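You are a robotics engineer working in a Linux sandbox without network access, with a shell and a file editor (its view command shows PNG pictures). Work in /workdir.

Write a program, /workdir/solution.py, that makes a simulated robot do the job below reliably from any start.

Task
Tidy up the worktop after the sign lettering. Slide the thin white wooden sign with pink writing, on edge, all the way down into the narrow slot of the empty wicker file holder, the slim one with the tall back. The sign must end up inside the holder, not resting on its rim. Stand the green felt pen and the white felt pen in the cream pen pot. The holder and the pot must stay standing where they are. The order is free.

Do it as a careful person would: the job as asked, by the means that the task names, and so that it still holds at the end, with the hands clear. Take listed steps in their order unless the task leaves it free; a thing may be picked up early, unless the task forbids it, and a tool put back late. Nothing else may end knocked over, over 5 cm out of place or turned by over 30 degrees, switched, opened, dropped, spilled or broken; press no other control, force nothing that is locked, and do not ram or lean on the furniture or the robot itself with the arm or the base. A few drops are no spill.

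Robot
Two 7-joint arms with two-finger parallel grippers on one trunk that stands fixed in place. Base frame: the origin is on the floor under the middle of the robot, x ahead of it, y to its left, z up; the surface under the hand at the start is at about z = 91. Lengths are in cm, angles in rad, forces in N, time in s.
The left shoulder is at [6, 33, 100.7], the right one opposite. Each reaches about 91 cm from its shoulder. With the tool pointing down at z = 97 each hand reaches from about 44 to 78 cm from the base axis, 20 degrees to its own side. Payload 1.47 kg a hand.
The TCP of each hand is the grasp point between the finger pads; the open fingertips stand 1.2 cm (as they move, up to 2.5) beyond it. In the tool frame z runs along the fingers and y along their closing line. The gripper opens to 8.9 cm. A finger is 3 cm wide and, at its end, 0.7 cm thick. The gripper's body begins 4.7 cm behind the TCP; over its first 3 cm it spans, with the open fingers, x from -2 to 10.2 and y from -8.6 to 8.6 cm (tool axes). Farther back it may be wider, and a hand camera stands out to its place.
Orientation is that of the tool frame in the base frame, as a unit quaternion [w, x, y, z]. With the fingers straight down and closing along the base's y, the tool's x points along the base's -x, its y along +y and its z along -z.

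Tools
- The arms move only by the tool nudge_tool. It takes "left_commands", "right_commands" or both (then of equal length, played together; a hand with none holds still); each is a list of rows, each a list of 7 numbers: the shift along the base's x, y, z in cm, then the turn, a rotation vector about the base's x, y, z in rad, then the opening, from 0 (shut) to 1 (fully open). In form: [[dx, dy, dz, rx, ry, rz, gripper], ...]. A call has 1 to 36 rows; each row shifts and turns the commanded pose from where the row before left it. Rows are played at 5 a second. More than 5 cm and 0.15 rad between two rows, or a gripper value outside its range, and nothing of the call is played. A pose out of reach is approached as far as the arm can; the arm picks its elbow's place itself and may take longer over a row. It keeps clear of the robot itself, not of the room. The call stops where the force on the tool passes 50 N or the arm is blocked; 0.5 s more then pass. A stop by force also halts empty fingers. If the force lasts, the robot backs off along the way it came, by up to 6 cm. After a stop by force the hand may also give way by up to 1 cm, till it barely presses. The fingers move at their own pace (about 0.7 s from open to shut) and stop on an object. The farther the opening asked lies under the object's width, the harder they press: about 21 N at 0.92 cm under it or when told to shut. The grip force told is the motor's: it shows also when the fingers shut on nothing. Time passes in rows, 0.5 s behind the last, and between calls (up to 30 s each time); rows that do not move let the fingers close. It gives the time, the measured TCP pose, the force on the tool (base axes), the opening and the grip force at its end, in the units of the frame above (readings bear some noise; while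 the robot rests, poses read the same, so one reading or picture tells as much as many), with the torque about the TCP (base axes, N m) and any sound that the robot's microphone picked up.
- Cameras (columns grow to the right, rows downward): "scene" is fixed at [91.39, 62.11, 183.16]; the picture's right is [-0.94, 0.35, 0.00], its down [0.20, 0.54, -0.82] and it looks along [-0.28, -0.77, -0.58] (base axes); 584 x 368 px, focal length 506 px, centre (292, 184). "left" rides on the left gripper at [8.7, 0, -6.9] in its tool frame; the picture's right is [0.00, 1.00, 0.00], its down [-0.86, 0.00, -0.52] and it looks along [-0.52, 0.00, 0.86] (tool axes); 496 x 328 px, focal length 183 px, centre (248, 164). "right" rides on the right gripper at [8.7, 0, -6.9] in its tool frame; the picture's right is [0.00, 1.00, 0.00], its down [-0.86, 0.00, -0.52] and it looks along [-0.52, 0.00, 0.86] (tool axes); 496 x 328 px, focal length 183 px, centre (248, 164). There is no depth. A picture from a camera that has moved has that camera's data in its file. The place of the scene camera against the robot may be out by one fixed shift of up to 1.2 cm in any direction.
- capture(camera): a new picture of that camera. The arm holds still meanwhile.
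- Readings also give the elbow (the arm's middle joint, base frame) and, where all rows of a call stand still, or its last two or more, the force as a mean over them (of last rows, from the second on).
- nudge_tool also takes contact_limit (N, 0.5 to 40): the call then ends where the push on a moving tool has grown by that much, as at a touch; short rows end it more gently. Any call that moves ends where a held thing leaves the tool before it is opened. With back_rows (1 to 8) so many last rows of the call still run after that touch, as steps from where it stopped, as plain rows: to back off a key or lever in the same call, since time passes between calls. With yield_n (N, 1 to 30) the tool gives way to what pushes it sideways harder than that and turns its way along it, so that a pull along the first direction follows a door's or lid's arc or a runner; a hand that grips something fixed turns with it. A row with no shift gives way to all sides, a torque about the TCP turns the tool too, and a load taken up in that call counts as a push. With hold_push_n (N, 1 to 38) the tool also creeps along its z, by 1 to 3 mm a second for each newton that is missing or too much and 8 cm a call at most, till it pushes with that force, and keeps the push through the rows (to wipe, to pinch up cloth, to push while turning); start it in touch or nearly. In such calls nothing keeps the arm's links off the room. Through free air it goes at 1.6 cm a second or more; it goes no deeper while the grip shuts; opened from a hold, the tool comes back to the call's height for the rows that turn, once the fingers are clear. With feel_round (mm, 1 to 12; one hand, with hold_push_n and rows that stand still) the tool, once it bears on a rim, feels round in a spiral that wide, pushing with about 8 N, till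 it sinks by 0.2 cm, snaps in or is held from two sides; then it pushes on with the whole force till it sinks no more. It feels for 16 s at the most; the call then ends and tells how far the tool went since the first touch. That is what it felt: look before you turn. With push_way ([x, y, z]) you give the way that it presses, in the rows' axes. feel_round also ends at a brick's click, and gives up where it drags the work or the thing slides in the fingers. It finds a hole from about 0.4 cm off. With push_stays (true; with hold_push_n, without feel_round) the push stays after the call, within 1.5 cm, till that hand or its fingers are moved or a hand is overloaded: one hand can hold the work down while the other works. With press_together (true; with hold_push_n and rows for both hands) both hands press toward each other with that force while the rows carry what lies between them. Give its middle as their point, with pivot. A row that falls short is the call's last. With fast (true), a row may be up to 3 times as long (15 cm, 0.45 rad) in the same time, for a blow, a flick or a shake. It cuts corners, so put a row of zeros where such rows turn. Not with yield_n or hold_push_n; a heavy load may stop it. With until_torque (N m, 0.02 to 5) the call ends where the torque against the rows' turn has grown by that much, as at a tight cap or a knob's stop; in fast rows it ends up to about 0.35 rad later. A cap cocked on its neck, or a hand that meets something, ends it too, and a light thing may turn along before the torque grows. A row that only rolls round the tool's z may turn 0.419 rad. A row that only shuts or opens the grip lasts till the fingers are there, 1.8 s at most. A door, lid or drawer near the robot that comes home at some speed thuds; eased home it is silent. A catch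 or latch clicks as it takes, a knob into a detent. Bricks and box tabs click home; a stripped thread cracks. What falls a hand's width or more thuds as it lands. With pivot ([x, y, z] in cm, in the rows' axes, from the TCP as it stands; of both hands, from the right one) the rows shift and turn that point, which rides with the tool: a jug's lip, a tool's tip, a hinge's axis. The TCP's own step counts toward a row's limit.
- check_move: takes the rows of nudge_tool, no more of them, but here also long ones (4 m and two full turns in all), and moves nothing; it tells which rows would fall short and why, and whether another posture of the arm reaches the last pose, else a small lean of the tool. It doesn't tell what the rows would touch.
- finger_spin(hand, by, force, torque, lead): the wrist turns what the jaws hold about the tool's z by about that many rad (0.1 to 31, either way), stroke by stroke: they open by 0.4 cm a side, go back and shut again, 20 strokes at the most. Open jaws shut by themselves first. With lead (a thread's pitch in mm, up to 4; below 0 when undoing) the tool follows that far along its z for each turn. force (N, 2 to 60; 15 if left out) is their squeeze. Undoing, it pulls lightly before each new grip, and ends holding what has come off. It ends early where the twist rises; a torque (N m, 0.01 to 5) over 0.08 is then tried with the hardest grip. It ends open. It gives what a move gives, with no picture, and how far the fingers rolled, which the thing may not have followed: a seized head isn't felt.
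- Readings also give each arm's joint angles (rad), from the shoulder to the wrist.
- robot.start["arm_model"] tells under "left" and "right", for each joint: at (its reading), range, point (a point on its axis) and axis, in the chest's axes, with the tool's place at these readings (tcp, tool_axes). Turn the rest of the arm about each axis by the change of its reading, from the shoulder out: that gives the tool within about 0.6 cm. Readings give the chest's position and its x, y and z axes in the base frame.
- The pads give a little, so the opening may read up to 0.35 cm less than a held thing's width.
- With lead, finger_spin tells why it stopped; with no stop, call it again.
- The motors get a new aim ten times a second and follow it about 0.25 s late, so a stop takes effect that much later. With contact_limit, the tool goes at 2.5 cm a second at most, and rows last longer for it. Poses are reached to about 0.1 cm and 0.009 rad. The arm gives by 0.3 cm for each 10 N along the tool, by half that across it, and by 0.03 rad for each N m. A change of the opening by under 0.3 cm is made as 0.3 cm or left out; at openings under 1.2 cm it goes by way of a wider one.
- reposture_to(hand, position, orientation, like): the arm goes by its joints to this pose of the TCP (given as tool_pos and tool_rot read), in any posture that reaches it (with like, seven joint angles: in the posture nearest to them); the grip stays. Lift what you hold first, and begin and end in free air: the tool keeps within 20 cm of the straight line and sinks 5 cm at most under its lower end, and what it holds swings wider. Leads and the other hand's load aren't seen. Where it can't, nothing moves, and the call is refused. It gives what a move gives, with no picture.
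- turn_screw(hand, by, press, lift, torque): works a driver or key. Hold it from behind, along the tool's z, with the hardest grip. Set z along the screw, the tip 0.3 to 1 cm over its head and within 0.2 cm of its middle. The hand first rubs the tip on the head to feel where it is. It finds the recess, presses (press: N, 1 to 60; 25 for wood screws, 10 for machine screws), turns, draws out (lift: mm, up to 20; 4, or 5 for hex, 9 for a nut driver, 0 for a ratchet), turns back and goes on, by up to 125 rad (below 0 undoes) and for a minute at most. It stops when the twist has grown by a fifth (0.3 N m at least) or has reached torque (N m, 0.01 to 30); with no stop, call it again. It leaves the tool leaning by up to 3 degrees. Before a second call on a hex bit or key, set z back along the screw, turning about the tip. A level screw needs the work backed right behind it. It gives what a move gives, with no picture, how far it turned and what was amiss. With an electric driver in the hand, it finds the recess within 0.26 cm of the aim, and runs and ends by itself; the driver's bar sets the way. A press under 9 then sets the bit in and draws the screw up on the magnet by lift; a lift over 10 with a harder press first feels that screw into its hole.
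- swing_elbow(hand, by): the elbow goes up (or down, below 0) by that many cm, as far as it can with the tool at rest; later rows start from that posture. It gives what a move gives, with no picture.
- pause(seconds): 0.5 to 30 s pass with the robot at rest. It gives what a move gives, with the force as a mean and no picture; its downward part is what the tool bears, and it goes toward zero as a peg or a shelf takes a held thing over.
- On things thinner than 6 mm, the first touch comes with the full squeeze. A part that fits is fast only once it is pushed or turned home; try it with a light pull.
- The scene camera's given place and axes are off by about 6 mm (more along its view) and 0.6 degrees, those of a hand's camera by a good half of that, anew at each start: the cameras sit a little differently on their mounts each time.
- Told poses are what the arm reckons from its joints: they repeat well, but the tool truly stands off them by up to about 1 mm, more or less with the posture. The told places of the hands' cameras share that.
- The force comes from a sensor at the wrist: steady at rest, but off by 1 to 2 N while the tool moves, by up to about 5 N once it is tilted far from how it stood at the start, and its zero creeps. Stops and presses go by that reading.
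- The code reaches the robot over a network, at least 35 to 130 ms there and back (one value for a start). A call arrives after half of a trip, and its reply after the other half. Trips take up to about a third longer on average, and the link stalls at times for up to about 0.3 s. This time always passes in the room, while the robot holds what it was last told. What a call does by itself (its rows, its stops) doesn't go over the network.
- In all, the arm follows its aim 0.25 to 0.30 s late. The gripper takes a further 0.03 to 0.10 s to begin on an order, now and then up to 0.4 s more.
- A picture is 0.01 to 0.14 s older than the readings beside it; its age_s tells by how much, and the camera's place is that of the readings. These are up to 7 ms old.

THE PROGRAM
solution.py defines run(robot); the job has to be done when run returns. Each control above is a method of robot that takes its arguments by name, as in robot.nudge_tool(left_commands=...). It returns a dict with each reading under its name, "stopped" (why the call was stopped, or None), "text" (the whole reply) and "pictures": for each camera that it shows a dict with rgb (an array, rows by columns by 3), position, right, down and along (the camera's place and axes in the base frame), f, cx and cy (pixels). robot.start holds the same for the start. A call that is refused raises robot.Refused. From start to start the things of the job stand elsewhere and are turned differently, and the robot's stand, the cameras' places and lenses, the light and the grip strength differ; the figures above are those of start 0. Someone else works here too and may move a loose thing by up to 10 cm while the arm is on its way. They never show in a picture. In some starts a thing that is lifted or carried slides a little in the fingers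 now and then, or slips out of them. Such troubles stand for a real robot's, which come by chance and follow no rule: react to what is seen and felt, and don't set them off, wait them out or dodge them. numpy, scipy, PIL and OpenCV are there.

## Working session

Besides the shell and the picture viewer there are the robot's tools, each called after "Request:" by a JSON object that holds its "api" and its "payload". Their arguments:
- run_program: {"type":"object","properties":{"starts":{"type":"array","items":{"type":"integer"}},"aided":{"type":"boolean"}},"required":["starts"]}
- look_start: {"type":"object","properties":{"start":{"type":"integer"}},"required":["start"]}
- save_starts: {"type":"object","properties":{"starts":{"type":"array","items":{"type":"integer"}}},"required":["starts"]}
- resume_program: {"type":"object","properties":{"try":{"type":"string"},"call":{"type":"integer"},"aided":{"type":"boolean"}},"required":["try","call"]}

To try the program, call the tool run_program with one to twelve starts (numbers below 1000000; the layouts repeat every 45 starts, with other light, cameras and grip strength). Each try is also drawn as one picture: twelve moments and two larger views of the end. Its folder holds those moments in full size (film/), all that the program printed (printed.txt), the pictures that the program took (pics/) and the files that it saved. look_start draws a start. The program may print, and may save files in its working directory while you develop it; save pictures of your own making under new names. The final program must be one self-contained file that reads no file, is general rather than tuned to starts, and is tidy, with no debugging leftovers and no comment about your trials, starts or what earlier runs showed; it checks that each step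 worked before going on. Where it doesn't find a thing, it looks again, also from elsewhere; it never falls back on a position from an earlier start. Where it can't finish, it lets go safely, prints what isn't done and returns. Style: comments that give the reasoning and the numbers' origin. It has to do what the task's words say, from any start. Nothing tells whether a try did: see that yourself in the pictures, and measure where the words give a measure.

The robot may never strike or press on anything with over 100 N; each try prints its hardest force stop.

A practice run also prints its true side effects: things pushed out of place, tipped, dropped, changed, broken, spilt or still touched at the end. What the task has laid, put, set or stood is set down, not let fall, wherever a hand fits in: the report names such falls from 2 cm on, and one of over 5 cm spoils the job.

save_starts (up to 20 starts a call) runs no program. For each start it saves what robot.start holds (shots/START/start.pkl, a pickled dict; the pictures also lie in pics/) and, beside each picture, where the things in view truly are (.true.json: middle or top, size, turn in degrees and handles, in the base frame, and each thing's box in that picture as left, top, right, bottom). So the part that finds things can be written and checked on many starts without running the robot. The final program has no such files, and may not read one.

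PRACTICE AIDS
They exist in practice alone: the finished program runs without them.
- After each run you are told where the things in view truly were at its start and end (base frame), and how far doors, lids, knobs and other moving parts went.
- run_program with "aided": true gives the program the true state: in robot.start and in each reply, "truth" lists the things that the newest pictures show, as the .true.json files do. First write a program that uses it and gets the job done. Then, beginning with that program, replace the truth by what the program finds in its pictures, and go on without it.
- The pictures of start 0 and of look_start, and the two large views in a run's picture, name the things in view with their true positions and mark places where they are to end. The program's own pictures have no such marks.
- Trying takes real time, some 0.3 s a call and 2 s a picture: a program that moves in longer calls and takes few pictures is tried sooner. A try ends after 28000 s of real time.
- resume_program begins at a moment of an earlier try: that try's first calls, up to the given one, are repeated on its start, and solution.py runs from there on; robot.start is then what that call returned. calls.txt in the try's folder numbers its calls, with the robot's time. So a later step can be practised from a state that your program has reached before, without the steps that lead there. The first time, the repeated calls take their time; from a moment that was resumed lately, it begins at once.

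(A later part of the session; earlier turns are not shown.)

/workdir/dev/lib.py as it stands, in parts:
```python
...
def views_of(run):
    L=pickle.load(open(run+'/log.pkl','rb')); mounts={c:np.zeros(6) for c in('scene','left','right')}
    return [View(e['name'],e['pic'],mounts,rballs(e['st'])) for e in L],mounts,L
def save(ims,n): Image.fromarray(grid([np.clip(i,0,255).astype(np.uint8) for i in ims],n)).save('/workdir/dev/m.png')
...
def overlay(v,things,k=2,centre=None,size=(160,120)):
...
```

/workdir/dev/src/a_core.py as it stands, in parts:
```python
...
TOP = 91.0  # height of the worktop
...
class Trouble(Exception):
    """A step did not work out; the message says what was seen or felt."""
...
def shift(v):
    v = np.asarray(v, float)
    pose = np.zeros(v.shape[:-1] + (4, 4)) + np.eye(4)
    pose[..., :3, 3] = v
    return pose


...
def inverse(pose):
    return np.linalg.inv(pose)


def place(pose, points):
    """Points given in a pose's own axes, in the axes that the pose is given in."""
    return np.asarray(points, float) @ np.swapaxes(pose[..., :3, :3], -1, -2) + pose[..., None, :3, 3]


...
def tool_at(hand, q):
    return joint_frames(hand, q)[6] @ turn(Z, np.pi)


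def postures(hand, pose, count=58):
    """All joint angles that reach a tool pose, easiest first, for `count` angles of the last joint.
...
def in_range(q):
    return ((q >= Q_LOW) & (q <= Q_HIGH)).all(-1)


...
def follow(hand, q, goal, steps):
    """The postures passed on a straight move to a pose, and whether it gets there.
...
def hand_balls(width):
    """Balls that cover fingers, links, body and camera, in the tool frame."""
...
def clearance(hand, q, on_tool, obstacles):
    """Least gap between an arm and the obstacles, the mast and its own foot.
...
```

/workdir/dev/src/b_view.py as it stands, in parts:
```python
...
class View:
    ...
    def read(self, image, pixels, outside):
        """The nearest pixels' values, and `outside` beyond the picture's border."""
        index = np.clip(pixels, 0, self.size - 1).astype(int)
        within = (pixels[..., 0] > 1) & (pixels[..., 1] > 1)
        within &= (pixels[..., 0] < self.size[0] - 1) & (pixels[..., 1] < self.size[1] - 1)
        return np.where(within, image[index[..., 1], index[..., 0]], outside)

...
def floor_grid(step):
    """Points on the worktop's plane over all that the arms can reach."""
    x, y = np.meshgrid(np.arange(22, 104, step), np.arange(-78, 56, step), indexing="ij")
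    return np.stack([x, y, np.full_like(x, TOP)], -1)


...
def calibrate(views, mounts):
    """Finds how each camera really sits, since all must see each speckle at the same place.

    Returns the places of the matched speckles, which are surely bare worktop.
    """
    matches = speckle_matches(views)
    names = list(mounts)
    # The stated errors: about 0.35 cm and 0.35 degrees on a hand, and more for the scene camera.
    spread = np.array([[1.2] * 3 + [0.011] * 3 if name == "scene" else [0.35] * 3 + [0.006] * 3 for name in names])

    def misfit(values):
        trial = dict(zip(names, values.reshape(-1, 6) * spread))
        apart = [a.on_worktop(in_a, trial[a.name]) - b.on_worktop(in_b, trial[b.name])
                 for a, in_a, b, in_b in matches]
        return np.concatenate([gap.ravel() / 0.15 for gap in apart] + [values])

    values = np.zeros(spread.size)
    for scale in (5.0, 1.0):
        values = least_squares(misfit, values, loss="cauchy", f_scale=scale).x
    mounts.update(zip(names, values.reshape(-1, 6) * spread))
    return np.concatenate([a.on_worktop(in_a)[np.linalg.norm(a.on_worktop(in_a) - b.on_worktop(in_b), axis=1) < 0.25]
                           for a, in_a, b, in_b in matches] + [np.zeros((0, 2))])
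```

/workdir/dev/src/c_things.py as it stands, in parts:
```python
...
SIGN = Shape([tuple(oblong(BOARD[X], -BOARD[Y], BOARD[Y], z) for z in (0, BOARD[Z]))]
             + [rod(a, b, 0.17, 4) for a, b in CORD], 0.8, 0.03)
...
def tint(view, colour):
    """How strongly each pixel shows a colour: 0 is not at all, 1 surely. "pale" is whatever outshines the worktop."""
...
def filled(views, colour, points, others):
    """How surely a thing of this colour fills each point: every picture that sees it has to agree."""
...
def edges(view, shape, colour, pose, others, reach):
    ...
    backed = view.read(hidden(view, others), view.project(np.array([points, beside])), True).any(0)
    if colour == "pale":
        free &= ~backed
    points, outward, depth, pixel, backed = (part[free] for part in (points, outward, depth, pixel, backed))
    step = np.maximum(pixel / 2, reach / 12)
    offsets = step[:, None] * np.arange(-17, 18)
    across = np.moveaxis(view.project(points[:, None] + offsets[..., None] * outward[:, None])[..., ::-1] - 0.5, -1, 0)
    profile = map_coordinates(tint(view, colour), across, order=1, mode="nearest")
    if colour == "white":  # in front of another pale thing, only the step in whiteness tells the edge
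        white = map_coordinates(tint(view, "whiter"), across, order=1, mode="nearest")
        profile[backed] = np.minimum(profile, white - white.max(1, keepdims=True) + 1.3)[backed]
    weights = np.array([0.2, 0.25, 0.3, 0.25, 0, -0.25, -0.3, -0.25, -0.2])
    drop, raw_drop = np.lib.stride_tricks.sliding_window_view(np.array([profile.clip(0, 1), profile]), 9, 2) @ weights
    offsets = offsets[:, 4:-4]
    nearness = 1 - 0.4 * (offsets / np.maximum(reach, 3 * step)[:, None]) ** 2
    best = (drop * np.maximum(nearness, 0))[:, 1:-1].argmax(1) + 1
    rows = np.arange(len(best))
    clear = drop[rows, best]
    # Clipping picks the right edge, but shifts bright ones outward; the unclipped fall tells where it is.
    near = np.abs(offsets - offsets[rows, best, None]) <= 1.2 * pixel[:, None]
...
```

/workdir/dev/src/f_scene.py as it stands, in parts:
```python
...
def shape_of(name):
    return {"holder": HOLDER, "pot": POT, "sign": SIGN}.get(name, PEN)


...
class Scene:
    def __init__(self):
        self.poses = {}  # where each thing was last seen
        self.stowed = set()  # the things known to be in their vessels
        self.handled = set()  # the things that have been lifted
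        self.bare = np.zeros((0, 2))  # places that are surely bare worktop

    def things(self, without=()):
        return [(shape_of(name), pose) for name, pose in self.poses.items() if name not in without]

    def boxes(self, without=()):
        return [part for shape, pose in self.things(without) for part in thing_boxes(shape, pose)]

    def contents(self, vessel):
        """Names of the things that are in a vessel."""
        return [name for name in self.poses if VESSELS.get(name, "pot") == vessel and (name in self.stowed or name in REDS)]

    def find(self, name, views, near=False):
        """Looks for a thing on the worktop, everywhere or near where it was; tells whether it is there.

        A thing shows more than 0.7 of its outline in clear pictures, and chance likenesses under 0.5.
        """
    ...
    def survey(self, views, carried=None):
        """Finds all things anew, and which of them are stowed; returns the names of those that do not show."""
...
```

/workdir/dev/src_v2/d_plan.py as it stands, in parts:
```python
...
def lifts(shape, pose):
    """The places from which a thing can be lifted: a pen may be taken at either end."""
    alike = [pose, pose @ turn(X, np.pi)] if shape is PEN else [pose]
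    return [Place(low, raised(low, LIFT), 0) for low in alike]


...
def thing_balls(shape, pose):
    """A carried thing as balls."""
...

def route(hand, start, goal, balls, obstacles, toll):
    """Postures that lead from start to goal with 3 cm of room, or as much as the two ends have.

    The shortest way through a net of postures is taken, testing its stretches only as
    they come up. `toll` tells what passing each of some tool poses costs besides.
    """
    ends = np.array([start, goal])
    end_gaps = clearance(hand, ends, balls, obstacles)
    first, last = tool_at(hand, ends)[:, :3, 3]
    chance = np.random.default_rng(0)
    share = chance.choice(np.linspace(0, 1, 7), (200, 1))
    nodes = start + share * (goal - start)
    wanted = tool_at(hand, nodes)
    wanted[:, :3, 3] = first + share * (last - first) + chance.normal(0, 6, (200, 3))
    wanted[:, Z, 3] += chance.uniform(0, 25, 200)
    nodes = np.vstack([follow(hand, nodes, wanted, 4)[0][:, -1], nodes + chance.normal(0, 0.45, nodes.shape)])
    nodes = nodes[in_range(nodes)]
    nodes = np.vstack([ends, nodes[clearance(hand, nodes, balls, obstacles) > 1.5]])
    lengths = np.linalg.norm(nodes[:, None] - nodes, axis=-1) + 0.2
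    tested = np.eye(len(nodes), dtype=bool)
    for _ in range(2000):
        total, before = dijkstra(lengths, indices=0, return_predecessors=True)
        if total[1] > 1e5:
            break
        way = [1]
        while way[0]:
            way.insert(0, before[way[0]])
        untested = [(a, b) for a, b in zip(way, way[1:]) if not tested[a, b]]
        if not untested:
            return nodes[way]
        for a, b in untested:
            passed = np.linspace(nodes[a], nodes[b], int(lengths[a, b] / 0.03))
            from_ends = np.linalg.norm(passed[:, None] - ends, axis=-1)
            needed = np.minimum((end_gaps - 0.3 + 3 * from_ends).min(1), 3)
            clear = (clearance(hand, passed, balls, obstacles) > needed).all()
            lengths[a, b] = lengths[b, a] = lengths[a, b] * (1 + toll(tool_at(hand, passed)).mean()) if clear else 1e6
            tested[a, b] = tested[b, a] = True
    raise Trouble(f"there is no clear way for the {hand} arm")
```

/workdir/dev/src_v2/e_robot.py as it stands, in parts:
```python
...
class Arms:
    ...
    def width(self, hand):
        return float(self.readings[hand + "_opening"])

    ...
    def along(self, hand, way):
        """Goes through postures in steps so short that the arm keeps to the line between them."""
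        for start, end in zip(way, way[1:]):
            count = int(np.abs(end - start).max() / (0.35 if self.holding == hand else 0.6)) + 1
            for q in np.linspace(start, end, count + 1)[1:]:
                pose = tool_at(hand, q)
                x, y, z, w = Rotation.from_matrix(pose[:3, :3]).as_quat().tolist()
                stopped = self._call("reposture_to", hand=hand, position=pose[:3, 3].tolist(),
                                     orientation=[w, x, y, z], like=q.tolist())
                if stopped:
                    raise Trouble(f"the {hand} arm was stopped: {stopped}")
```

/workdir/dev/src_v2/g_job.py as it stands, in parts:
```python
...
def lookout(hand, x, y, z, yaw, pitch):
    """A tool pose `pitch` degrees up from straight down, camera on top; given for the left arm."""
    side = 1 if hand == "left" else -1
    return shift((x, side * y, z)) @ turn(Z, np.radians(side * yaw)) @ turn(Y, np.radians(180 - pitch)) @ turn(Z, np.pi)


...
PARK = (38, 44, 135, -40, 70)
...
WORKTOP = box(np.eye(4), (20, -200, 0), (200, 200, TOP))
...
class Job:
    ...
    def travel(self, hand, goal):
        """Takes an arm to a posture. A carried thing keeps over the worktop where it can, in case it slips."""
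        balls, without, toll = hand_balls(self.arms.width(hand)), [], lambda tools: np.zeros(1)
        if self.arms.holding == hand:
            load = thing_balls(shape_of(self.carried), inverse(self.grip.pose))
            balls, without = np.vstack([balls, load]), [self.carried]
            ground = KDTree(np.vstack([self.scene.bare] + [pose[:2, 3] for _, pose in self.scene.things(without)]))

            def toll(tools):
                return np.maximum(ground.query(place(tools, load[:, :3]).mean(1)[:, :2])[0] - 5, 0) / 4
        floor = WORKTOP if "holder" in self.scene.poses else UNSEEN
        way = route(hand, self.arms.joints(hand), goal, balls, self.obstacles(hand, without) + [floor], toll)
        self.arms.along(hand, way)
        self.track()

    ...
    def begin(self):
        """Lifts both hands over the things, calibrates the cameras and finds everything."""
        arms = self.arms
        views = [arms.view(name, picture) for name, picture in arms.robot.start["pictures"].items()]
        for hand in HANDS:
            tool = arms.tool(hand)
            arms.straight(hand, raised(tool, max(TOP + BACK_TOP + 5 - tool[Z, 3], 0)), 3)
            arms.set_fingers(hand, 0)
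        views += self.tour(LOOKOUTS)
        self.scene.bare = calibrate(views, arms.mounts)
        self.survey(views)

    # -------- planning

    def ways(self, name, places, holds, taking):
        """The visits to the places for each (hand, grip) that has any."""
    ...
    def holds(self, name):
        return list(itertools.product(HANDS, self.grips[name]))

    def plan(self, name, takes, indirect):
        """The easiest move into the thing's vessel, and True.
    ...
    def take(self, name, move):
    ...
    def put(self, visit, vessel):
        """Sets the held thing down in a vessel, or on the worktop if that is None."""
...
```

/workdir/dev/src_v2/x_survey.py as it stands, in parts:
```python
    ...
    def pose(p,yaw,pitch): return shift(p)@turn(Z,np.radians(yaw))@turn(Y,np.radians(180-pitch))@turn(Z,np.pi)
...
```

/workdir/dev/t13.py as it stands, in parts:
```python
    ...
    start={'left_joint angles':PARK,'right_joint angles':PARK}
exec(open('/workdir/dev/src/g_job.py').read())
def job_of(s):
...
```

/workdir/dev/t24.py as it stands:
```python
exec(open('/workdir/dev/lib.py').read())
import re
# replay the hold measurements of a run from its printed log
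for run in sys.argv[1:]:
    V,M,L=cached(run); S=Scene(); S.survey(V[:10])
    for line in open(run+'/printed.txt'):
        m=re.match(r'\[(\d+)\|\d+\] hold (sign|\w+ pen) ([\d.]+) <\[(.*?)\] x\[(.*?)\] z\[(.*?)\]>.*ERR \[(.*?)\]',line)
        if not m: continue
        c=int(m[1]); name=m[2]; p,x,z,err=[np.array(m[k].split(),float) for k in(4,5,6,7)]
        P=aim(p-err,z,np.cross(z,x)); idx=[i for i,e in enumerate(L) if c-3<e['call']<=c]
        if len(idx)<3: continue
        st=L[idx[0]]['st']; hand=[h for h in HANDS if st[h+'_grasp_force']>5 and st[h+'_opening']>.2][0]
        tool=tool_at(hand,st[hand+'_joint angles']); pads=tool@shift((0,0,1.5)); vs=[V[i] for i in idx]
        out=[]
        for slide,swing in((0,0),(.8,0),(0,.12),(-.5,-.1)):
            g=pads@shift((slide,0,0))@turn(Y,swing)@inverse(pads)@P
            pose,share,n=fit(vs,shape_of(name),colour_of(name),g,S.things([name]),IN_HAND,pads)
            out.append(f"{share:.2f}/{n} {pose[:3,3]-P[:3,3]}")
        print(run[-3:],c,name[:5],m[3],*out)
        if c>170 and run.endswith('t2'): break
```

```bash
cd /workdir; sed 's/  */ /g' runs/020_start42/printed.txt | grep -E "sign|holder" | cut -c1-190 | tail -14; cat >> dev/t24.py <<'E'
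        if len(sys.argv)==2 and name=='sign':
            ims=globals().setdefault('IMS',[]); ims+= [overlay(v,[(SIGN,pose)],2.5 if v.name!=hand else 1.25,None if 0 else place(pose,[(0,0,6)])[0],(200,160) if v.name!=hand else (400,320)) for v in vs]; save(ims,3)
E
OMP_NUM_THREADS=1 python dev/t24.py runs/020_start42 >/dev/null
```

```text
[39|48] find holder 0.82 <[53.26 3.31 91. ] x[ 0.03 -1. 0. ] z[0. 0. 1.]> [0.82 0.62 0.34]
[39|48] find sign 0.91 <[76.34 16.1 91. ] x[0.88 0.47 0. ] z[0. 0. 1.]> [0.91 0.91 0.56] ERR [-0.25 -0.02 -0.04] true yaw 28.0 tilt 0
[126|156] find sign 0.96 <[76.37 16.09 91. ] x[0.88 0.47 0. ] z[0. 0. 1.]> [0.96 0.89 0.52] ERR [-0.22 -0.03 -0.04] true yaw 28.0 tilt 0
[131|162] find sign 0.94 <[76.38 16.07 91. ] x[0.88 0.47 0. ] z[0. 0. 1.]> [0.94 0.87 0.52] ERR [-0.2 -0.05 -0.04] true yaw 28.0 tilt 0
[132|165] shut sign 2.73 [-1.0, 0.4, -1.1] TRUE ['[75.6, 17.5, 98.7] y29.0 t0']
[136|167] hold sign 0.94 <[76.18 16.22 95.91] x[0.88 0.48 0. ] z[ 0. -0.02 1. ]> 1 [0.27 0.02] ERR [-0.19 -0.03 -0. ] true yaw 29.0 tilt 1
[143|175] hold sign 0.58 <[ 52.03 3.45 105.21] x[0.93 0.36 0.01] z[ 0. -0.02 1. ]> 17 [0.22 0.02] ERR [-0.17 -0.01 -0.01] true yaw 21.0 tilt 0
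[143|175] find holder 0.88 <[53.29 3.3 91. ] x[ 0.03 -1. 0. ] z[0. 0. 1.]> [0.88 0.82 0.81] ERR [-0.21 0. 0. ] true yaw -88.0 tilt 0
[146|185] down sign True <[52.8 3.21 91.6 ] x[0.96 0.27 0. ] z[-0. 0. 1.]> [ 0.04 -0.02 -0.01] [-1.0, 0.2, -1.3] ERR [-0.16 -0.05 -0.04] true yaw 15.0 tilt 1
[149|185] find holder 0.87 <[53.31 3.34 91. ] x[ 0.02 -1. 0. ] z[0. 0. 1.]> [0.87 0.8 0.36] ERR [-0.19 0.04 0. ] true yaw -88.0 tilt 0
[182|227] find holder 0.94 <[53.26 3.28 91. ] x[ 0.03 -1. 0. ] z[0. 0. 1.]> [0.94 0.87 0.83]
[182|227] inholder 0.68 [[ 53.26 3.28 100.1 ]]
RESULT {'green pen', 'white pen', 'sign'}
```

View /workdir/dev/m.png

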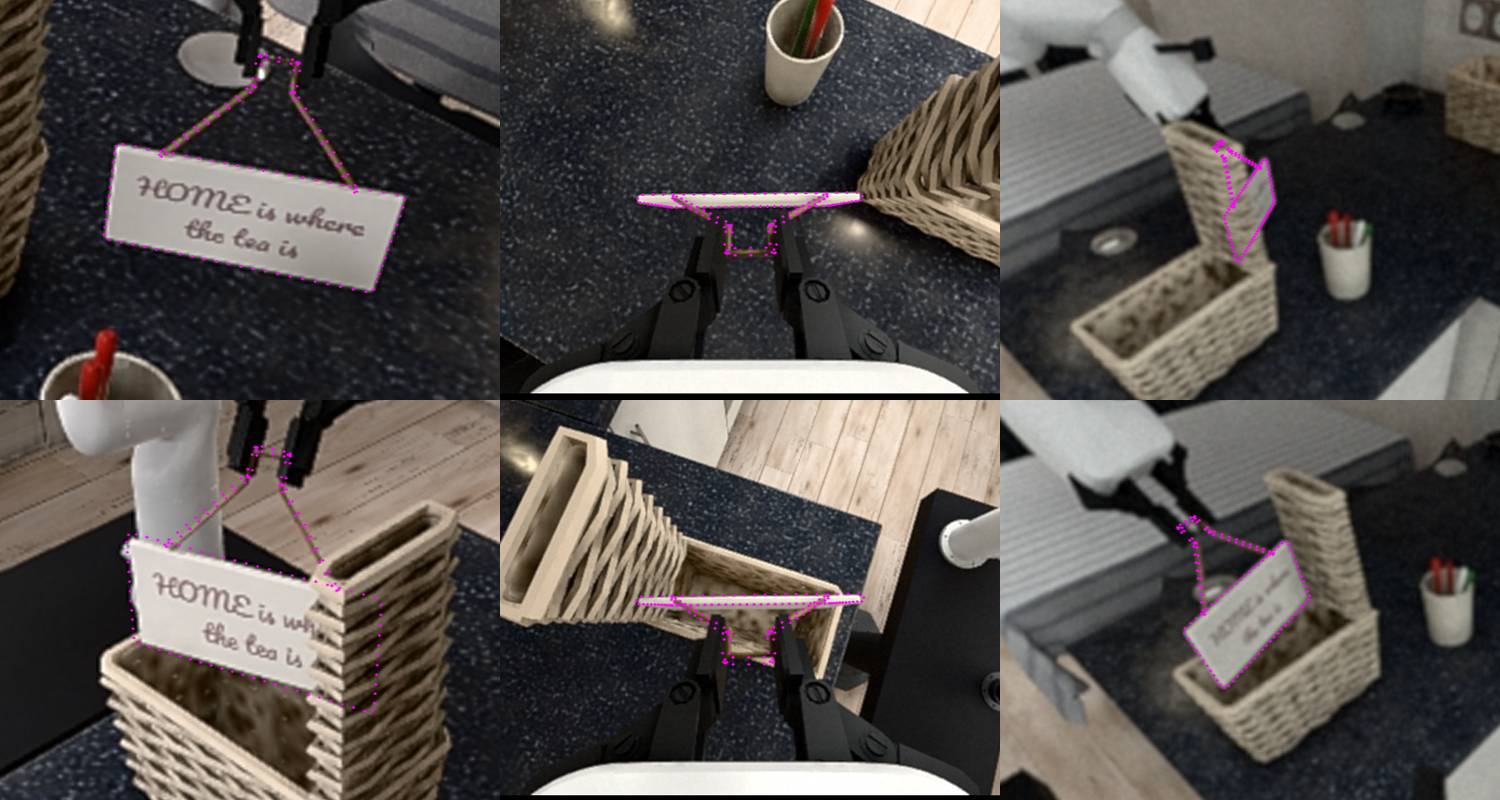

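```bash
cd /workdir; cat > dev/ed.py <<'E'
def sub(f,a,b,n=1):
    s=open('/workdir/dev/src/'+f).read(); assert s.count(a)>=1,(f,a); open('/workdir/dev/src/'+f,'w').write(s.replace(a,b,n))
def between(f,a,b,new):
    s=open('/workdir/dev/src/'+f).read(); i=s.index(a); j=s.index(b,i) if b else len(s); open('/workdir/dev/src/'+f,'w').write(s[:i]+new+s[j:])
E
python - <<'E'
exec(open('/workdir/dev/ed.py').read())
sub('c_things.py','''only the step in whiteness tells the edge
        white = map_coordinates(tint(view, "whiter"), across, order=1, mode="nearest")
        profile[backed] = np.minimum(profile, white - white.max(1, keepdims=True) + 1.3)[backed]
''','''only its yellower hue tells the edge
        hue = map_coordinates(tint(view, "bluer"), across, order=1, mode="nearest")
        own = np.where(profile > 0.8, hue, -9).max(1, keepdims=True)
        profile[backed] = np.minimum(profile, hue - own + 1.4)[backed]
''')
sub('c_things.py','''        else:
            below =''','''        elif colour == "bluer":
            strength = np.log((blue + 10) / (red + 10)) / 0.18
        else:
            below =''')
E
OMP_NUM_THREADS=1 python dev/t24.py runs/020_start2 runs/020_start6 runs/020_start42 runs/019_start16 | sed 's/  */ /g'
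```

```text
rt2 55 green 0.95 0.85/72 [-0.02 0.03 0.24] 0.82/72 [ 0.01 -0.15 0.12] 0.85/72 [-0.02 0.02 0.24] 0.87/74 [-0.02 0.11 0.25]
rt2 63 green 0.79 0.77/74 [-0.13 0.19 0.1 ] 0.78/71 [-0.13 0.17 0.24] 0.77/74 [-0.13 0.19 0.1 ] 0.78/75 [-0.13 0.19 -0.05]
rt2 89 white 0.64 0.47/9 [-0.03 -0.12 0.12] 0.50/10 [-0.03 0.24 0.27] 0.48/13 [-0.04 -0.1 -0.04] 0.42/9 [-0.02 -0.42 0.31]
rt2 97 white 0.59 0.53/71 [-0.04 -0.13 -0.05] 0.51/69 [-0.03 -0.12 0.15] 0.53/71 [-0.03 -0.13 -0.03] 0.51/69 [-0.02 -0.19 -0.43]
rt2 127 sign 0.90 0.84/219 [ 0.09 -0.22 -0.33] 0.83/221 [ 0.08 -0.21 -0.32] 0.84/219 [ 0.09 -0.22 -0.33] 0.84/220 [ 0.09 -0.23 -0.33]
rt2 138 sign 0.23 0.48/222 [-0.19 -0.3 -0.4 ] 0.50/225 [-0.16 -0.29 -0.42] 0.51/222 [-0.19 -0.3 -0.4 ] 0.50/222 [-0.19 -0.31 -0.4 ]
rt2 159 sign 0.26 0.52/224 [-0.16 -0.3 -0.41] 0.49/223 [-0.15 -0.29 -0.4 ] 0.51/224 [-0.16 -0.3 -0.42] 0.51/221 [-0.17 -0.31 -0.41]
rt2 179 sign 0.24 0.49/222 [-0.26 -0.36 -0.43] 0.48/226 [-0.24 -0.36 -0.48] 0.50/222 [-0.27 -0.38 -0.46] 0.48/219 [-0.28 -0.39 -0.48]
rt6 58 green 0.92 0.87/66 [ 0.01 0.25 -0.01] 0.87/67 [ 0.02 0.19 -0. ] 0.87/66 [ 0.01 0.25 -0.01] 0.87/68 [ 0.01 0.28 -0.02]
rt6 137 white 0.79 0.72/57 [0.02 0.07 0.16] 0.72/58 [ 0.02 -0. 0.18] 0.72/57 [0.02 0.07 0.16] 0.73/57 [0.01 0.11 0.14]
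rt6 145 white 0.93 0.86/75 [ 0.04 0.07 -0.13] 0.88/73 [ 0.03 0.06 -0.03] 0.87/73 [ 0.05 0.08 -0.13] 0.86/75 [ 0.05 0.08 -0.19]
rt6 176 sign 0.99 0.89/189 [0.04 0.07 0.06] 0.89/191 [0.03 0.07 0.09] 0.89/189 [0.05 0.06 0.06] 0.89/190 [0.05 0.07 0.05]
t42 58 green 0.50 0.53/64 [-0.04 0. -0.02] 0.53/65 [-0.02 -0.05 -0.01] 0.53/64 [-0.04 0. -0.03] 0.53/64 [-0.04 0.02 -0.02]
t42 70 green 0.88 0.76/80 [-0.09 0.07 -0.23] 0.75/78 [-0.07 -0.07 0.17] 0.75/79 [-0.1 0.09 -0.23] 0.77/80 [-0.12 0.14 -0.29]
t42 98 white 0.71 0.56/54 [-0.11 0.13 0.07] 0.55/54 [-0.05 -0.27 0.19] 0.55/55 [-0.1 0.11 0.07] 0.58/56 [-0.1 0.27 0.07]
t42 108 white 0.91 0.87/77 [-0.06 -0.09 0.06] 0.87/79 [-0.04 -0.12 0.15] 0.87/77 [-0.06 -0.09 0.07] 0.87/76 [-0.06 -0.08 0.01]
t42 136 sign 0.94 0.84/248 [-0.19 -0.04 0. ] 0.85/249 [-0.19 -0.03 0.01] 0.84/248 [-0.19 -0.04 0. ] 0.84/247 [-0.19 -0.04 0. ]
t42 143 sign 0.58 0.63/280 [-0.07 -0.09 -0.09] 0.64/282 [-0.06 -0.09 -0.08] 0.63/281 [-0.07 -0.09 -0.09] 0.63/280 [-0.07 -0.09 -0.09]
```

```bash
cd /workdir; python - <<'E'
exec(open('/workdir/dev/ed.py').read())
# --- route: nodes and tolls
between('d_plan.py','''    first, last = tool_at(hand, ends)[:, :3, 3]''','''    tested = np.eye''','''    first, last = tool_at(hand, ends)[:, :3, 3]
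    chance, count = np.random.default_rng(0), 300
    nodes = start + chance.uniform(-0.2, 1.2, (count, 1)).clip(0, 1) * (goal - start)
    wanted = tool_at(hand, nodes)
    wanted[:, :2, 3] += chance.normal(0, 8, (count, 2))
    wanted[:, Z, 3] += chance.uniform(-20, 25, count).clip(0)
    nodes = np.vstack([follow(hand, nodes, wanted, 4)[0][:, -1], nodes[:200] + chance.normal(0, 0.45, (200, 7))])
    nodes = nodes[in_range(nodes)]
    nodes = np.vstack([ends, nodes[clearance(hand, nodes, balls, obstacles) > 1.5]])
    spans, tolls = np.linalg.norm(nodes[:, None] - nodes, axis=-1) + 0.2, toll(tool_at(hand, nodes))
    lengths = spans * (1 + (tolls[:, None] + tolls) / 2)
''')
sub('d_plan.py','''    first, last = tool_at(hand, ends)[:, :3, 3]
''','')
sub('d_plan.py','int(lengths[a, b] / 0.03))','int(spans[a, b] / 0.03))')
sub('d_plan.py','lengths[b, a] = lengths[a, b] * (1','lengths[b, a] = spans[a, b] * (1')
# --- gentle steps with a load
between('e_robot.py','''        """Goes through postures in steps''','''            for q in np.linspace''','''        """Goes through postures in steps so short that the arm keeps to the line between them.

        A load moves at most 4 cm a step, which keeps it too slow to be flung far if it slips.
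        """
        for start, end in zip(way, way[1:]):
            count = int(np.abs(end - start).max() / 0.6) + 1
            if hand == self.holding:
                passed = tool_at(hand, np.linspace(start, end, 11))[:, :3, 3]
                count = int(max(np.abs(end - start).max() / 0.3, np.linalg.norm(np.diff(passed, axis=0), axis=1).sum() / 4)) + 1
''')
# --- depth map
sub('f_scene.py','''        self.bare = np.zeros((0, 2))  # places that are surely bare worktop
''','''        self.bare = np.zeros((0, 2))  # places that are surely bare worktop
        self.inland = np.zeros(floor_grid(1.0).shape[:2])  # how far each place lies from the worktop's edge

    def map_worktop(self):
        """Takes the worktop to be the bare patches, the things, and all gaps under 24 cm wide between them."""
        grid = floor_grid(1.0)[..., :2]
        known = KDTree(np.vstack([self.bare] + [pose[:2, 3] for pose in self.poses.values()] + [(0, 0)]))
        wide = np.pad(grid, ((13, 13), (13, 13), (0, 0)), "reflect", reflect_type="odd")
        inland = distance_transform_edt(known.query(wide)[0] < 12)[13:-13, 13:-13] - 9  # patches reach 3 cm out
        self.inland = np.minimum(inland, 100 - np.linalg.norm(grid, axis=-1))  # out of reach is as bad as the floor

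    def risk(self, points):
        """How likely a thing that falls from points is to be lost: it scatters more from higher up."""
        inland = map_coordinates(self.inland, (points - floor_grid(1.0)[0, 0])[:, :2].T, order=1, mode="nearest")
        return np.exp(np.minimum(-inland / (4 + 0.4 * (points[:, Z] - TOP).clip(0)), 1))
''')
between('g_job.py','''        """Takes an arm to a posture.''','''        floor = WORKTOP''','''        """Takes an arm to a posture. A carried thing keeps low and well inside the worktop's edge, in case it slips."""
        balls, without, load = hand_balls(self.arms.width(hand)), [], None
        if self.arms.holding == hand:
            load = thing_balls(shape_of(self.carried), inverse(self.grip.pose))
            balls, without = np.vstack([balls, load]), [self.carried]

        def toll(tools):
            if load is None:
                return np.zeros(len(tools))
            return 12 * self.scene.risk(place(tools, load[:, :3]).mean(1))

''')
sub('g_job.py','''        self.survey(views)

''','''        self.survey(views)
        self.scene.map_worktop()

''')
E
cat > dev/t25.py <<'E'
exec(open('/workdir/dev/lib.py').read())
class FR:
    q=postures('left',lookout('left',*PARK))[0]; start={'left_joint angles':q,'right_joint angles':postures('right',lookout('right',*PARK))[0],'left_opening':0,'right_opening':0}
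ims=[]
for run in sys.argv[1:]:
    V,M,L=views_of(run); V=V[:10]; j=Job(FR()); S=j.scene; S.bare=calibrate(V,M); S.survey(V); S.map_worktop()
    im=np.zeros(S.inland.shape+(3,)); im[...,2]=(S.inland>0)*60+(S.inland.clip(0)//5)*25
    im=cv2.resize(im,None,fx=4,fy=4,interpolation=0); px=lambda p:(int((p[1]+78)*4),int((p[0]-22)*4))
    for p in S.bare: cv2.circle(im,px(p),1,(0,120,0),-1)
    for sh,P in S.things():
        cv2.polylines(im,[cv2.convexHull(np.array([px(p) for p in place(P,sh.corners[0])]))],True,(200,200,200))
    for n,col in(('green pen',(0,255,0)),('white pen',(255,255,255)),('sign',(255,150,0))):
        try: m,final=j.plan(n,j.ways(n,lifts(shape_of(n),S.poses[n]),j.holds(n),True),True)
        except Trouble: continue
        j.arms.readings=dict(FR.start); j.arms.readings.update({m.hand+'_joint angles':m.take.high,m.hand+'_opening':m.grip.held}); j.arms.holding=m.hand; j.carried=n; j.grip=m.grip
        qs=[]; j.arms._call=lambda c,**k:qs.append(k['like']); j.track=lambda:0
        t=time.time(); j.travel(m.hand,m.put.high); t=time.time()-t
        c=place(tool_at(m.hand,np.array([m.take.high]+qs))@inverse(m.grip.pose),[(0,0,4*(n=='sign'))])[:,0]
        for a,b in zip(c,c[1:]): cv2.line(im,px(a),px(b),col,1); cv2.circle(im,px(b),2,col,-1)
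        print(run[-3:],n,m.hand,len(qs),f'{t:.1f}s',np.round(c[:,2]-91).astype(int),'risk',round(S.risk(c).sum(),1))
        S.poses[n]=m.put.place.low; S.stowed.add(n); j.arms.holding=None
    ims.append(im)
save(ims,3)
E
OMP_NUM_THREADS=1 python dev/t25.py runs/020_start6 runs/020_start2 runs/020_start42 runs/019_start16 runs/017_start25 runs/017_start26 runs/017_start40 runs/017_start7 runs/017_start9 | sed 's/  */ /g'
```

```text
rt6 green pen right 12 0.1s [ 6 5 6 6 8 10 13 16 19 20 21 22 23] risk 3.1
rt6 white pen right 13 0.1s [ 6 6 7 7 8 9 10 11 13 15 16 18 21 23] risk 2.2
rt6 sign left 23 4.8s [ 9 10 11 15 18 21 24 28 31 34 33 32 30 28 25 23 21 23 24 25 25 23 20 18] risk 5.7
rt2 green pen right 20 1.1s [ 6 6 6 6 7 9 11 13 15 18 20 18 16 14 16 19 22 25 28 25 23] risk 3.8
rt2 white pen right 16 0.4s [ 6 5 5 5 6 7 10 12 15 19 22 26 30 28 26 25 23] risk 2.6
rt2 sign left 23 0.8s [ 9 12 15 18 22 25 27 26 25 24 23 22 21 20 19 18 19 20 20 20 20 20 19 18] risk 6.2
t42 green pen right 21 1.9s [ 6 7 9 10 11 13 14 16 18 21 24 27 30 33 37 40 37 34 31 28 26 23] risk 8.0
t42 white pen right 13 0.9s [ 6 6 6 7 8 9 11 12 14 15 17 19 21 23] risk 6.0
t42 sign left 14 0.6s [ 9 11 12 13 14 16 17 18 19 19 20 19 19 19 18] risk 2.5
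t16 green pen right 20 0.3s [ 6 6 6 7 8 10 12 13 14 15 16 17 18 19 19 21 23 26 28 25 23] risk 4.9
t16 white pen right 19 0.3s [ 6 6 7 8 10 13 16 19 22 25 28 31 31 30 29 28 27 25 24 23] risk 4.8
t16 sign left 9 0.4s [ 9 13 16 19 20 21 23 22 20 18] risk 1.6
t25 green pen right 13 0.4s [ 6 8 10 11 13 14 15 17 20 23 23 23 23 23] risk 5.0
t25 white pen right 18 0.1s [ 6 6 6 6 7 7 8 10 11 13 16 19 22 26 29 28 26 25 23] risk 5.4
t25 sign right 16 0.8s [ 9 9 9 10 10 11 12 12 13 16 19 23 22 22 21 20 18] risk 2.4
t26 green pen right 14 0.2s [ 6 6 6 6 7 8 9 10 12 15 17 20 23 23 23] risk 3.0
t26 white pen right 16 0.4s [ 6 7 8 9 10 9 9 9 10 13 15 18 22 25 28 25 23] risk 2.7
t26 sign left 17 0.4s [ 9 11 12 12 11 12 13 14 16 19 22 27 32 30 27 24 21 18] risk 3.7
t40 green pen right 12 0.1s [ 6 6 6 6 7 10 12 15 18 19 20 21 23] risk 4.7
t40 white pen right 15 0.6s [ 6 6 6 6 8 10 14 15 17 19 20 22 23 24 24 23] risk 6.2
t40 sign left 16 0.5s [ 9 9 9 9 10 11 12 11 11 11 10 10 9 9 9 9 9] risk 1.7
rt7 green pen right 13 0.1s [ 6 6 6 6 7 8 9 10 12 14 17 20 23 23] risk 3.0
rt7 white pen right 11 0.1s [ 6 5 6 7 8 10 13 16 19 20 21 23] risk 2.3
rt7 sign left 26 0.4s [ 9 10 12 13 17 21 24 26 28 27 26 24 23 22 22 23 25 27 30 32 35 33 30 27 24 21 18] risk 8.7
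rt9 green pen right 14 0.1s [ 6 6 6 7 7 8 9 10 11 13 15 17 18 21 23] risk 3.7
rt9 white pen right 16 0.1s [ 6 6 6 6 7 7 8 9 11 12 14 17 18 20 21 22 23] risk 3.7
rt9 sign left 8 0.3s [ 9 12 15 17 20 23 21 19 18] risk 0.9
```

View /workdir/dev/m.png

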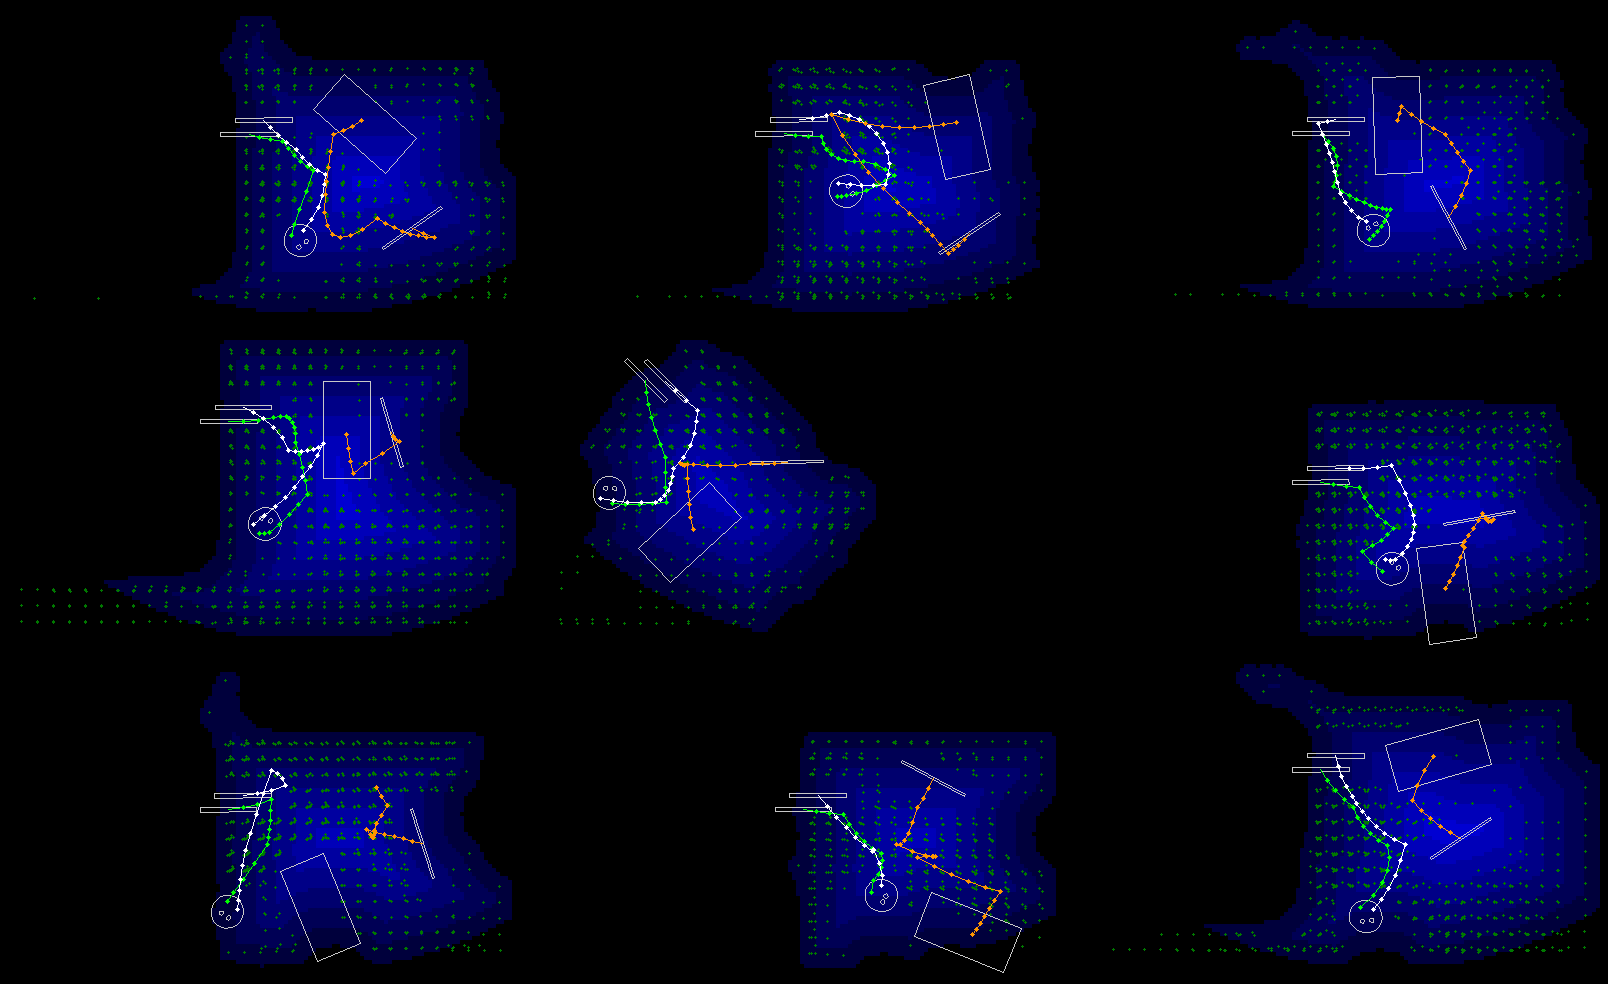

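```bash
cd /workdir; python - <<'E'
exec(open('/workdir/dev/ed.py').read())
between('d_plan.py','def route(',None,'''def cheapest_way(hand, nodes, balls, obstacles, toll):
    """The way from the first posture to the second through the others, with 3 cm of room or as much as the ends have.

    Stretches are tested only as they come up. `toll` tells what it costs besides to pass each of some tool poses.
    """
    gaps = clearance(hand, nodes, balls, obstacles)
    nodes = np.vstack([nodes[:2], nodes[2:][in_range(nodes[2:]) & (gaps[2:] > min(1.5, gaps[:2].min()))]])
    tools = tool_at(hand, nodes)
    tolls, measures = toll(tools), np.c_[nodes, tools[:, :3, 3] / 15]  # 15 cm take about as long as a radian
    spans = np.linalg.norm(measures[:, None] - measures, axis=-1) + 0.15
    costs, tested = spans * (1 + (tolls[:, None] + tolls) / 2), np.eye(len(nodes), dtype=bool)
    for _ in range(2000):
        total, before = dijkstra(costs, indices=0, return_predecessors=True)
        if total[1] > 1e5:
            break
        way = [1]
        while way[0]:
            way.insert(0, before[way[0]])
        untested = [(a, b) for a, b in zip(way, way[1:]) if not tested[a, b]]
        if not untested:
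            return nodes[way]
        for a, b in untested:
            passed = np.linspace(nodes[a], nodes[b], int(np.linalg.norm(nodes[a] - nodes[b]) / 0.03) + 3)
            needed = np.minimum((gaps[:2] - 0.3 + 3 * np.linalg.norm(passed[:, None] - nodes[:2], axis=-1)).min(1), 3)
            clear = (clearance(hand, passed, balls, obstacles) > needed).all()
            costs[a, b] = costs[b, a] = spans[a, b] * (1 + toll(tool_at(hand, passed)).mean()) if clear else 1e6
            tested[a, b] = tested[b, a] = True
    raise Trouble(f"there is no clear way for the {hand} arm")


def route(hand, start, goal, balls, obstacles, toll):
    """Postures that lead from start to goal: a way through a wide net, then through ever finer ones round that way."""
    chance, count = np.random.default_rng(0), 250
    line = start + chance.uniform(-0.2, 1.2, (count, 1)).clip(0, 1) * (goal - start)
    aside = np.c_[chance.normal(0, 8, (count, 2)), chance.uniform(-15, 25, count).clip(0)]
    shifted = follow(hand, line, shift(aside) @ tool_at(hand, line), 4)[0][:, -1]
    way = cheapest_way(hand, np.vstack([start, goal, shifted, line + chance.normal(0, 0.45, line.shape)]),
                       balls, obstacles, toll)
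    for spread in (0.2, 0.1, 0.05) if len(way) > 2 else ():
        at = chance.uniform(0, len(way) - 1, 120)
        line = way[at.astype(int)] + (at % 1)[:, None] * np.diff(way, axis=0)[at.astype(int)]
        near = line + chance.normal(0, spread, line.shape) * chance.uniform(0, 1, (120, 1))
        way = cheapest_way(hand, np.vstack([start, goal, way[1:-1], near]), balls, obstacles, toll)
    return way
''')
sub('f_scene.py','''    def map_worktop(self):
        """Takes the worktop to be the bare patches, the things, and all gaps under 24 cm wide between them."""
''','''    def map_worktop(self, speckles, views):
        """Takes the worktop to be the bare patches, the things, and all gaps under 24 cm wide between them."""
        self.bare = speckles[filled(views, "pale", np.c_[speckles, np.full(len(speckles), TOP)], self.things()) < 0.1]
''')
sub('g_job.py','''        self.scene.bare = calibrate(views, arms.mounts)
        self.survey(views)
        self.scene.map_worktop()
''','''        speckles = calibrate(views, arms.mounts)
        self.survey(views)
        self.scene.map_worktop(speckles, views)
''')
sub('b_view.py','Returns the places of the matched speckles, which are surely bare worktop.','Returns the places of the speckles on which the cameras then agree.')
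E
sed -i 's/S.bare=calibrate(V,M); S.survey(V); S.map_worktop()/sp=calibrate(V,M); S.survey(V); S.map_worktop(sp,V)/' dev/t25.py
OMP_NUM_THREADS=1 python dev/t25.py runs/020_start6 runs/020_start2 runs/020_start42 runs/019_start16 runs/017_start25 runs/017_start26 runs/017_start40 runs/017_start7 runs/017_start9 | sed 's/  */ /g'
```

```text
rt6 green pen right 13 0.3s [ 6 5 5 5 6 7 8 10 12 15 17 19 21 23] risk 2.7
rt6 white pen right 13 0.1s [ 6 6 6 6 7 7 8 8 10 11 13 16 20 23] risk 2.1
rt6 sign left 17 21.0s [ 9 9 13 16 19 22 25 27 28 28 28 27 26 24 22 20 19 18] risk 4.1
rt2 green pen right 14 2.1s [ 6 5 5 6 6 7 9 11 13 16 18 21 23 25 23] risk 2.7
rt2 white pen right 11 0.9s [ 6 6 6 7 8 11 14 17 19 21 24 23] risk 2.0
rt2 sign left 17 6.5s [ 9 11 13 15 17 18 19 20 18 16 14 11 14 16 18 18 18 18] risk 3.4
t42 green pen right 16 3.9s [ 6 7 8 9 9 9 9 9 9 9 11 14 17 19 22 24 23] risk 4.8
t42 white pen right 12 3.3s [ 6 5 5 6 7 8 9 10 13 16 19 22 23] risk 4.0
t42 sign left 11 3.5s [ 9 10 12 12 14 16 18 18 19 18 18 18] risk 2.3
t16 green pen right 19 1.1s [ 6 6 6 6 6 6 7 7 7 8 10 11 13 15 17 19 21 23 25 23] risk 3.8
t16 white pen right 15 0.6s [ 6 6 7 8 9 11 12 14 15 17 19 21 22 24 24 23] risk 3.6
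t16 sign left 7 5.3s [ 9 11 14 16 18 20 19 18] risk 1.3
t25 green pen right 15 0.5s [ 6 6 7 8 9 9 9 10 12 13 15 16 18 19 21 23] risk 4.5
t25 white pen right 15 0.8s [ 6 6 6 6 6 8 10 11 13 14 16 18 20 21 23 23] risk 4.2
t25 sign right 12 1.8s [ 9 9 9 9 10 12 14 15 17 19 19 19 18] risk 1.8
t26 green pen right 14 1.3s [ 6 5 5 5 5 5 6 7 9 12 14 18 21 24 23] risk 2.6
t26 white pen right 12 0.9s [ 6 6 6 6 7 8 10 12 14 16 19 22 23] risk 1.7
t26 sign left 12 2.2s [ 9 8 9 9 10 12 14 17 20 20 20 19 18] risk 1.9
t40 green pen right 12 0.5s [ 6 5 5 5 6 7 8 10 12 15 18 20 23] risk 4.8
t40 white pen right 11 4.7s [ 6 6 6 7 9 12 16 18 20 22 23 23] risk 4.5
t40 sign left 13 0.7s [ 9 9 10 10 9 9 9 10 10 10 9 9 8 9] risk 1.2
rt7 green pen right 15 0.4s [ 6 5 5 5 5 5 4 6 7 10 12 15 17 19 21 23] risk 2.9
rt7 white pen right 12 0.3s [ 6 6 6 6 7 8 9 11 13 16 18 20 23] risk 1.9
rt7 sign left 18 1.6s [ 9 10 10 11 10 12 12 11 9 11 12 13 14 16 17 19 19 19 18] risk 4.3
rt9 green pen right 14 0.3s [ 6 5 5 5 5 6 6 7 8 10 12 15 17 20 23] risk 3.0
rt9 white pen right 14 0.4s [ 6 6 7 7 7 7 8 8 9 11 12 14 17 20 23] risk 3.1
rt9 sign left 8 2.9s [ 9 12 15 18 19 20 20 19 18] risk 0.9
```

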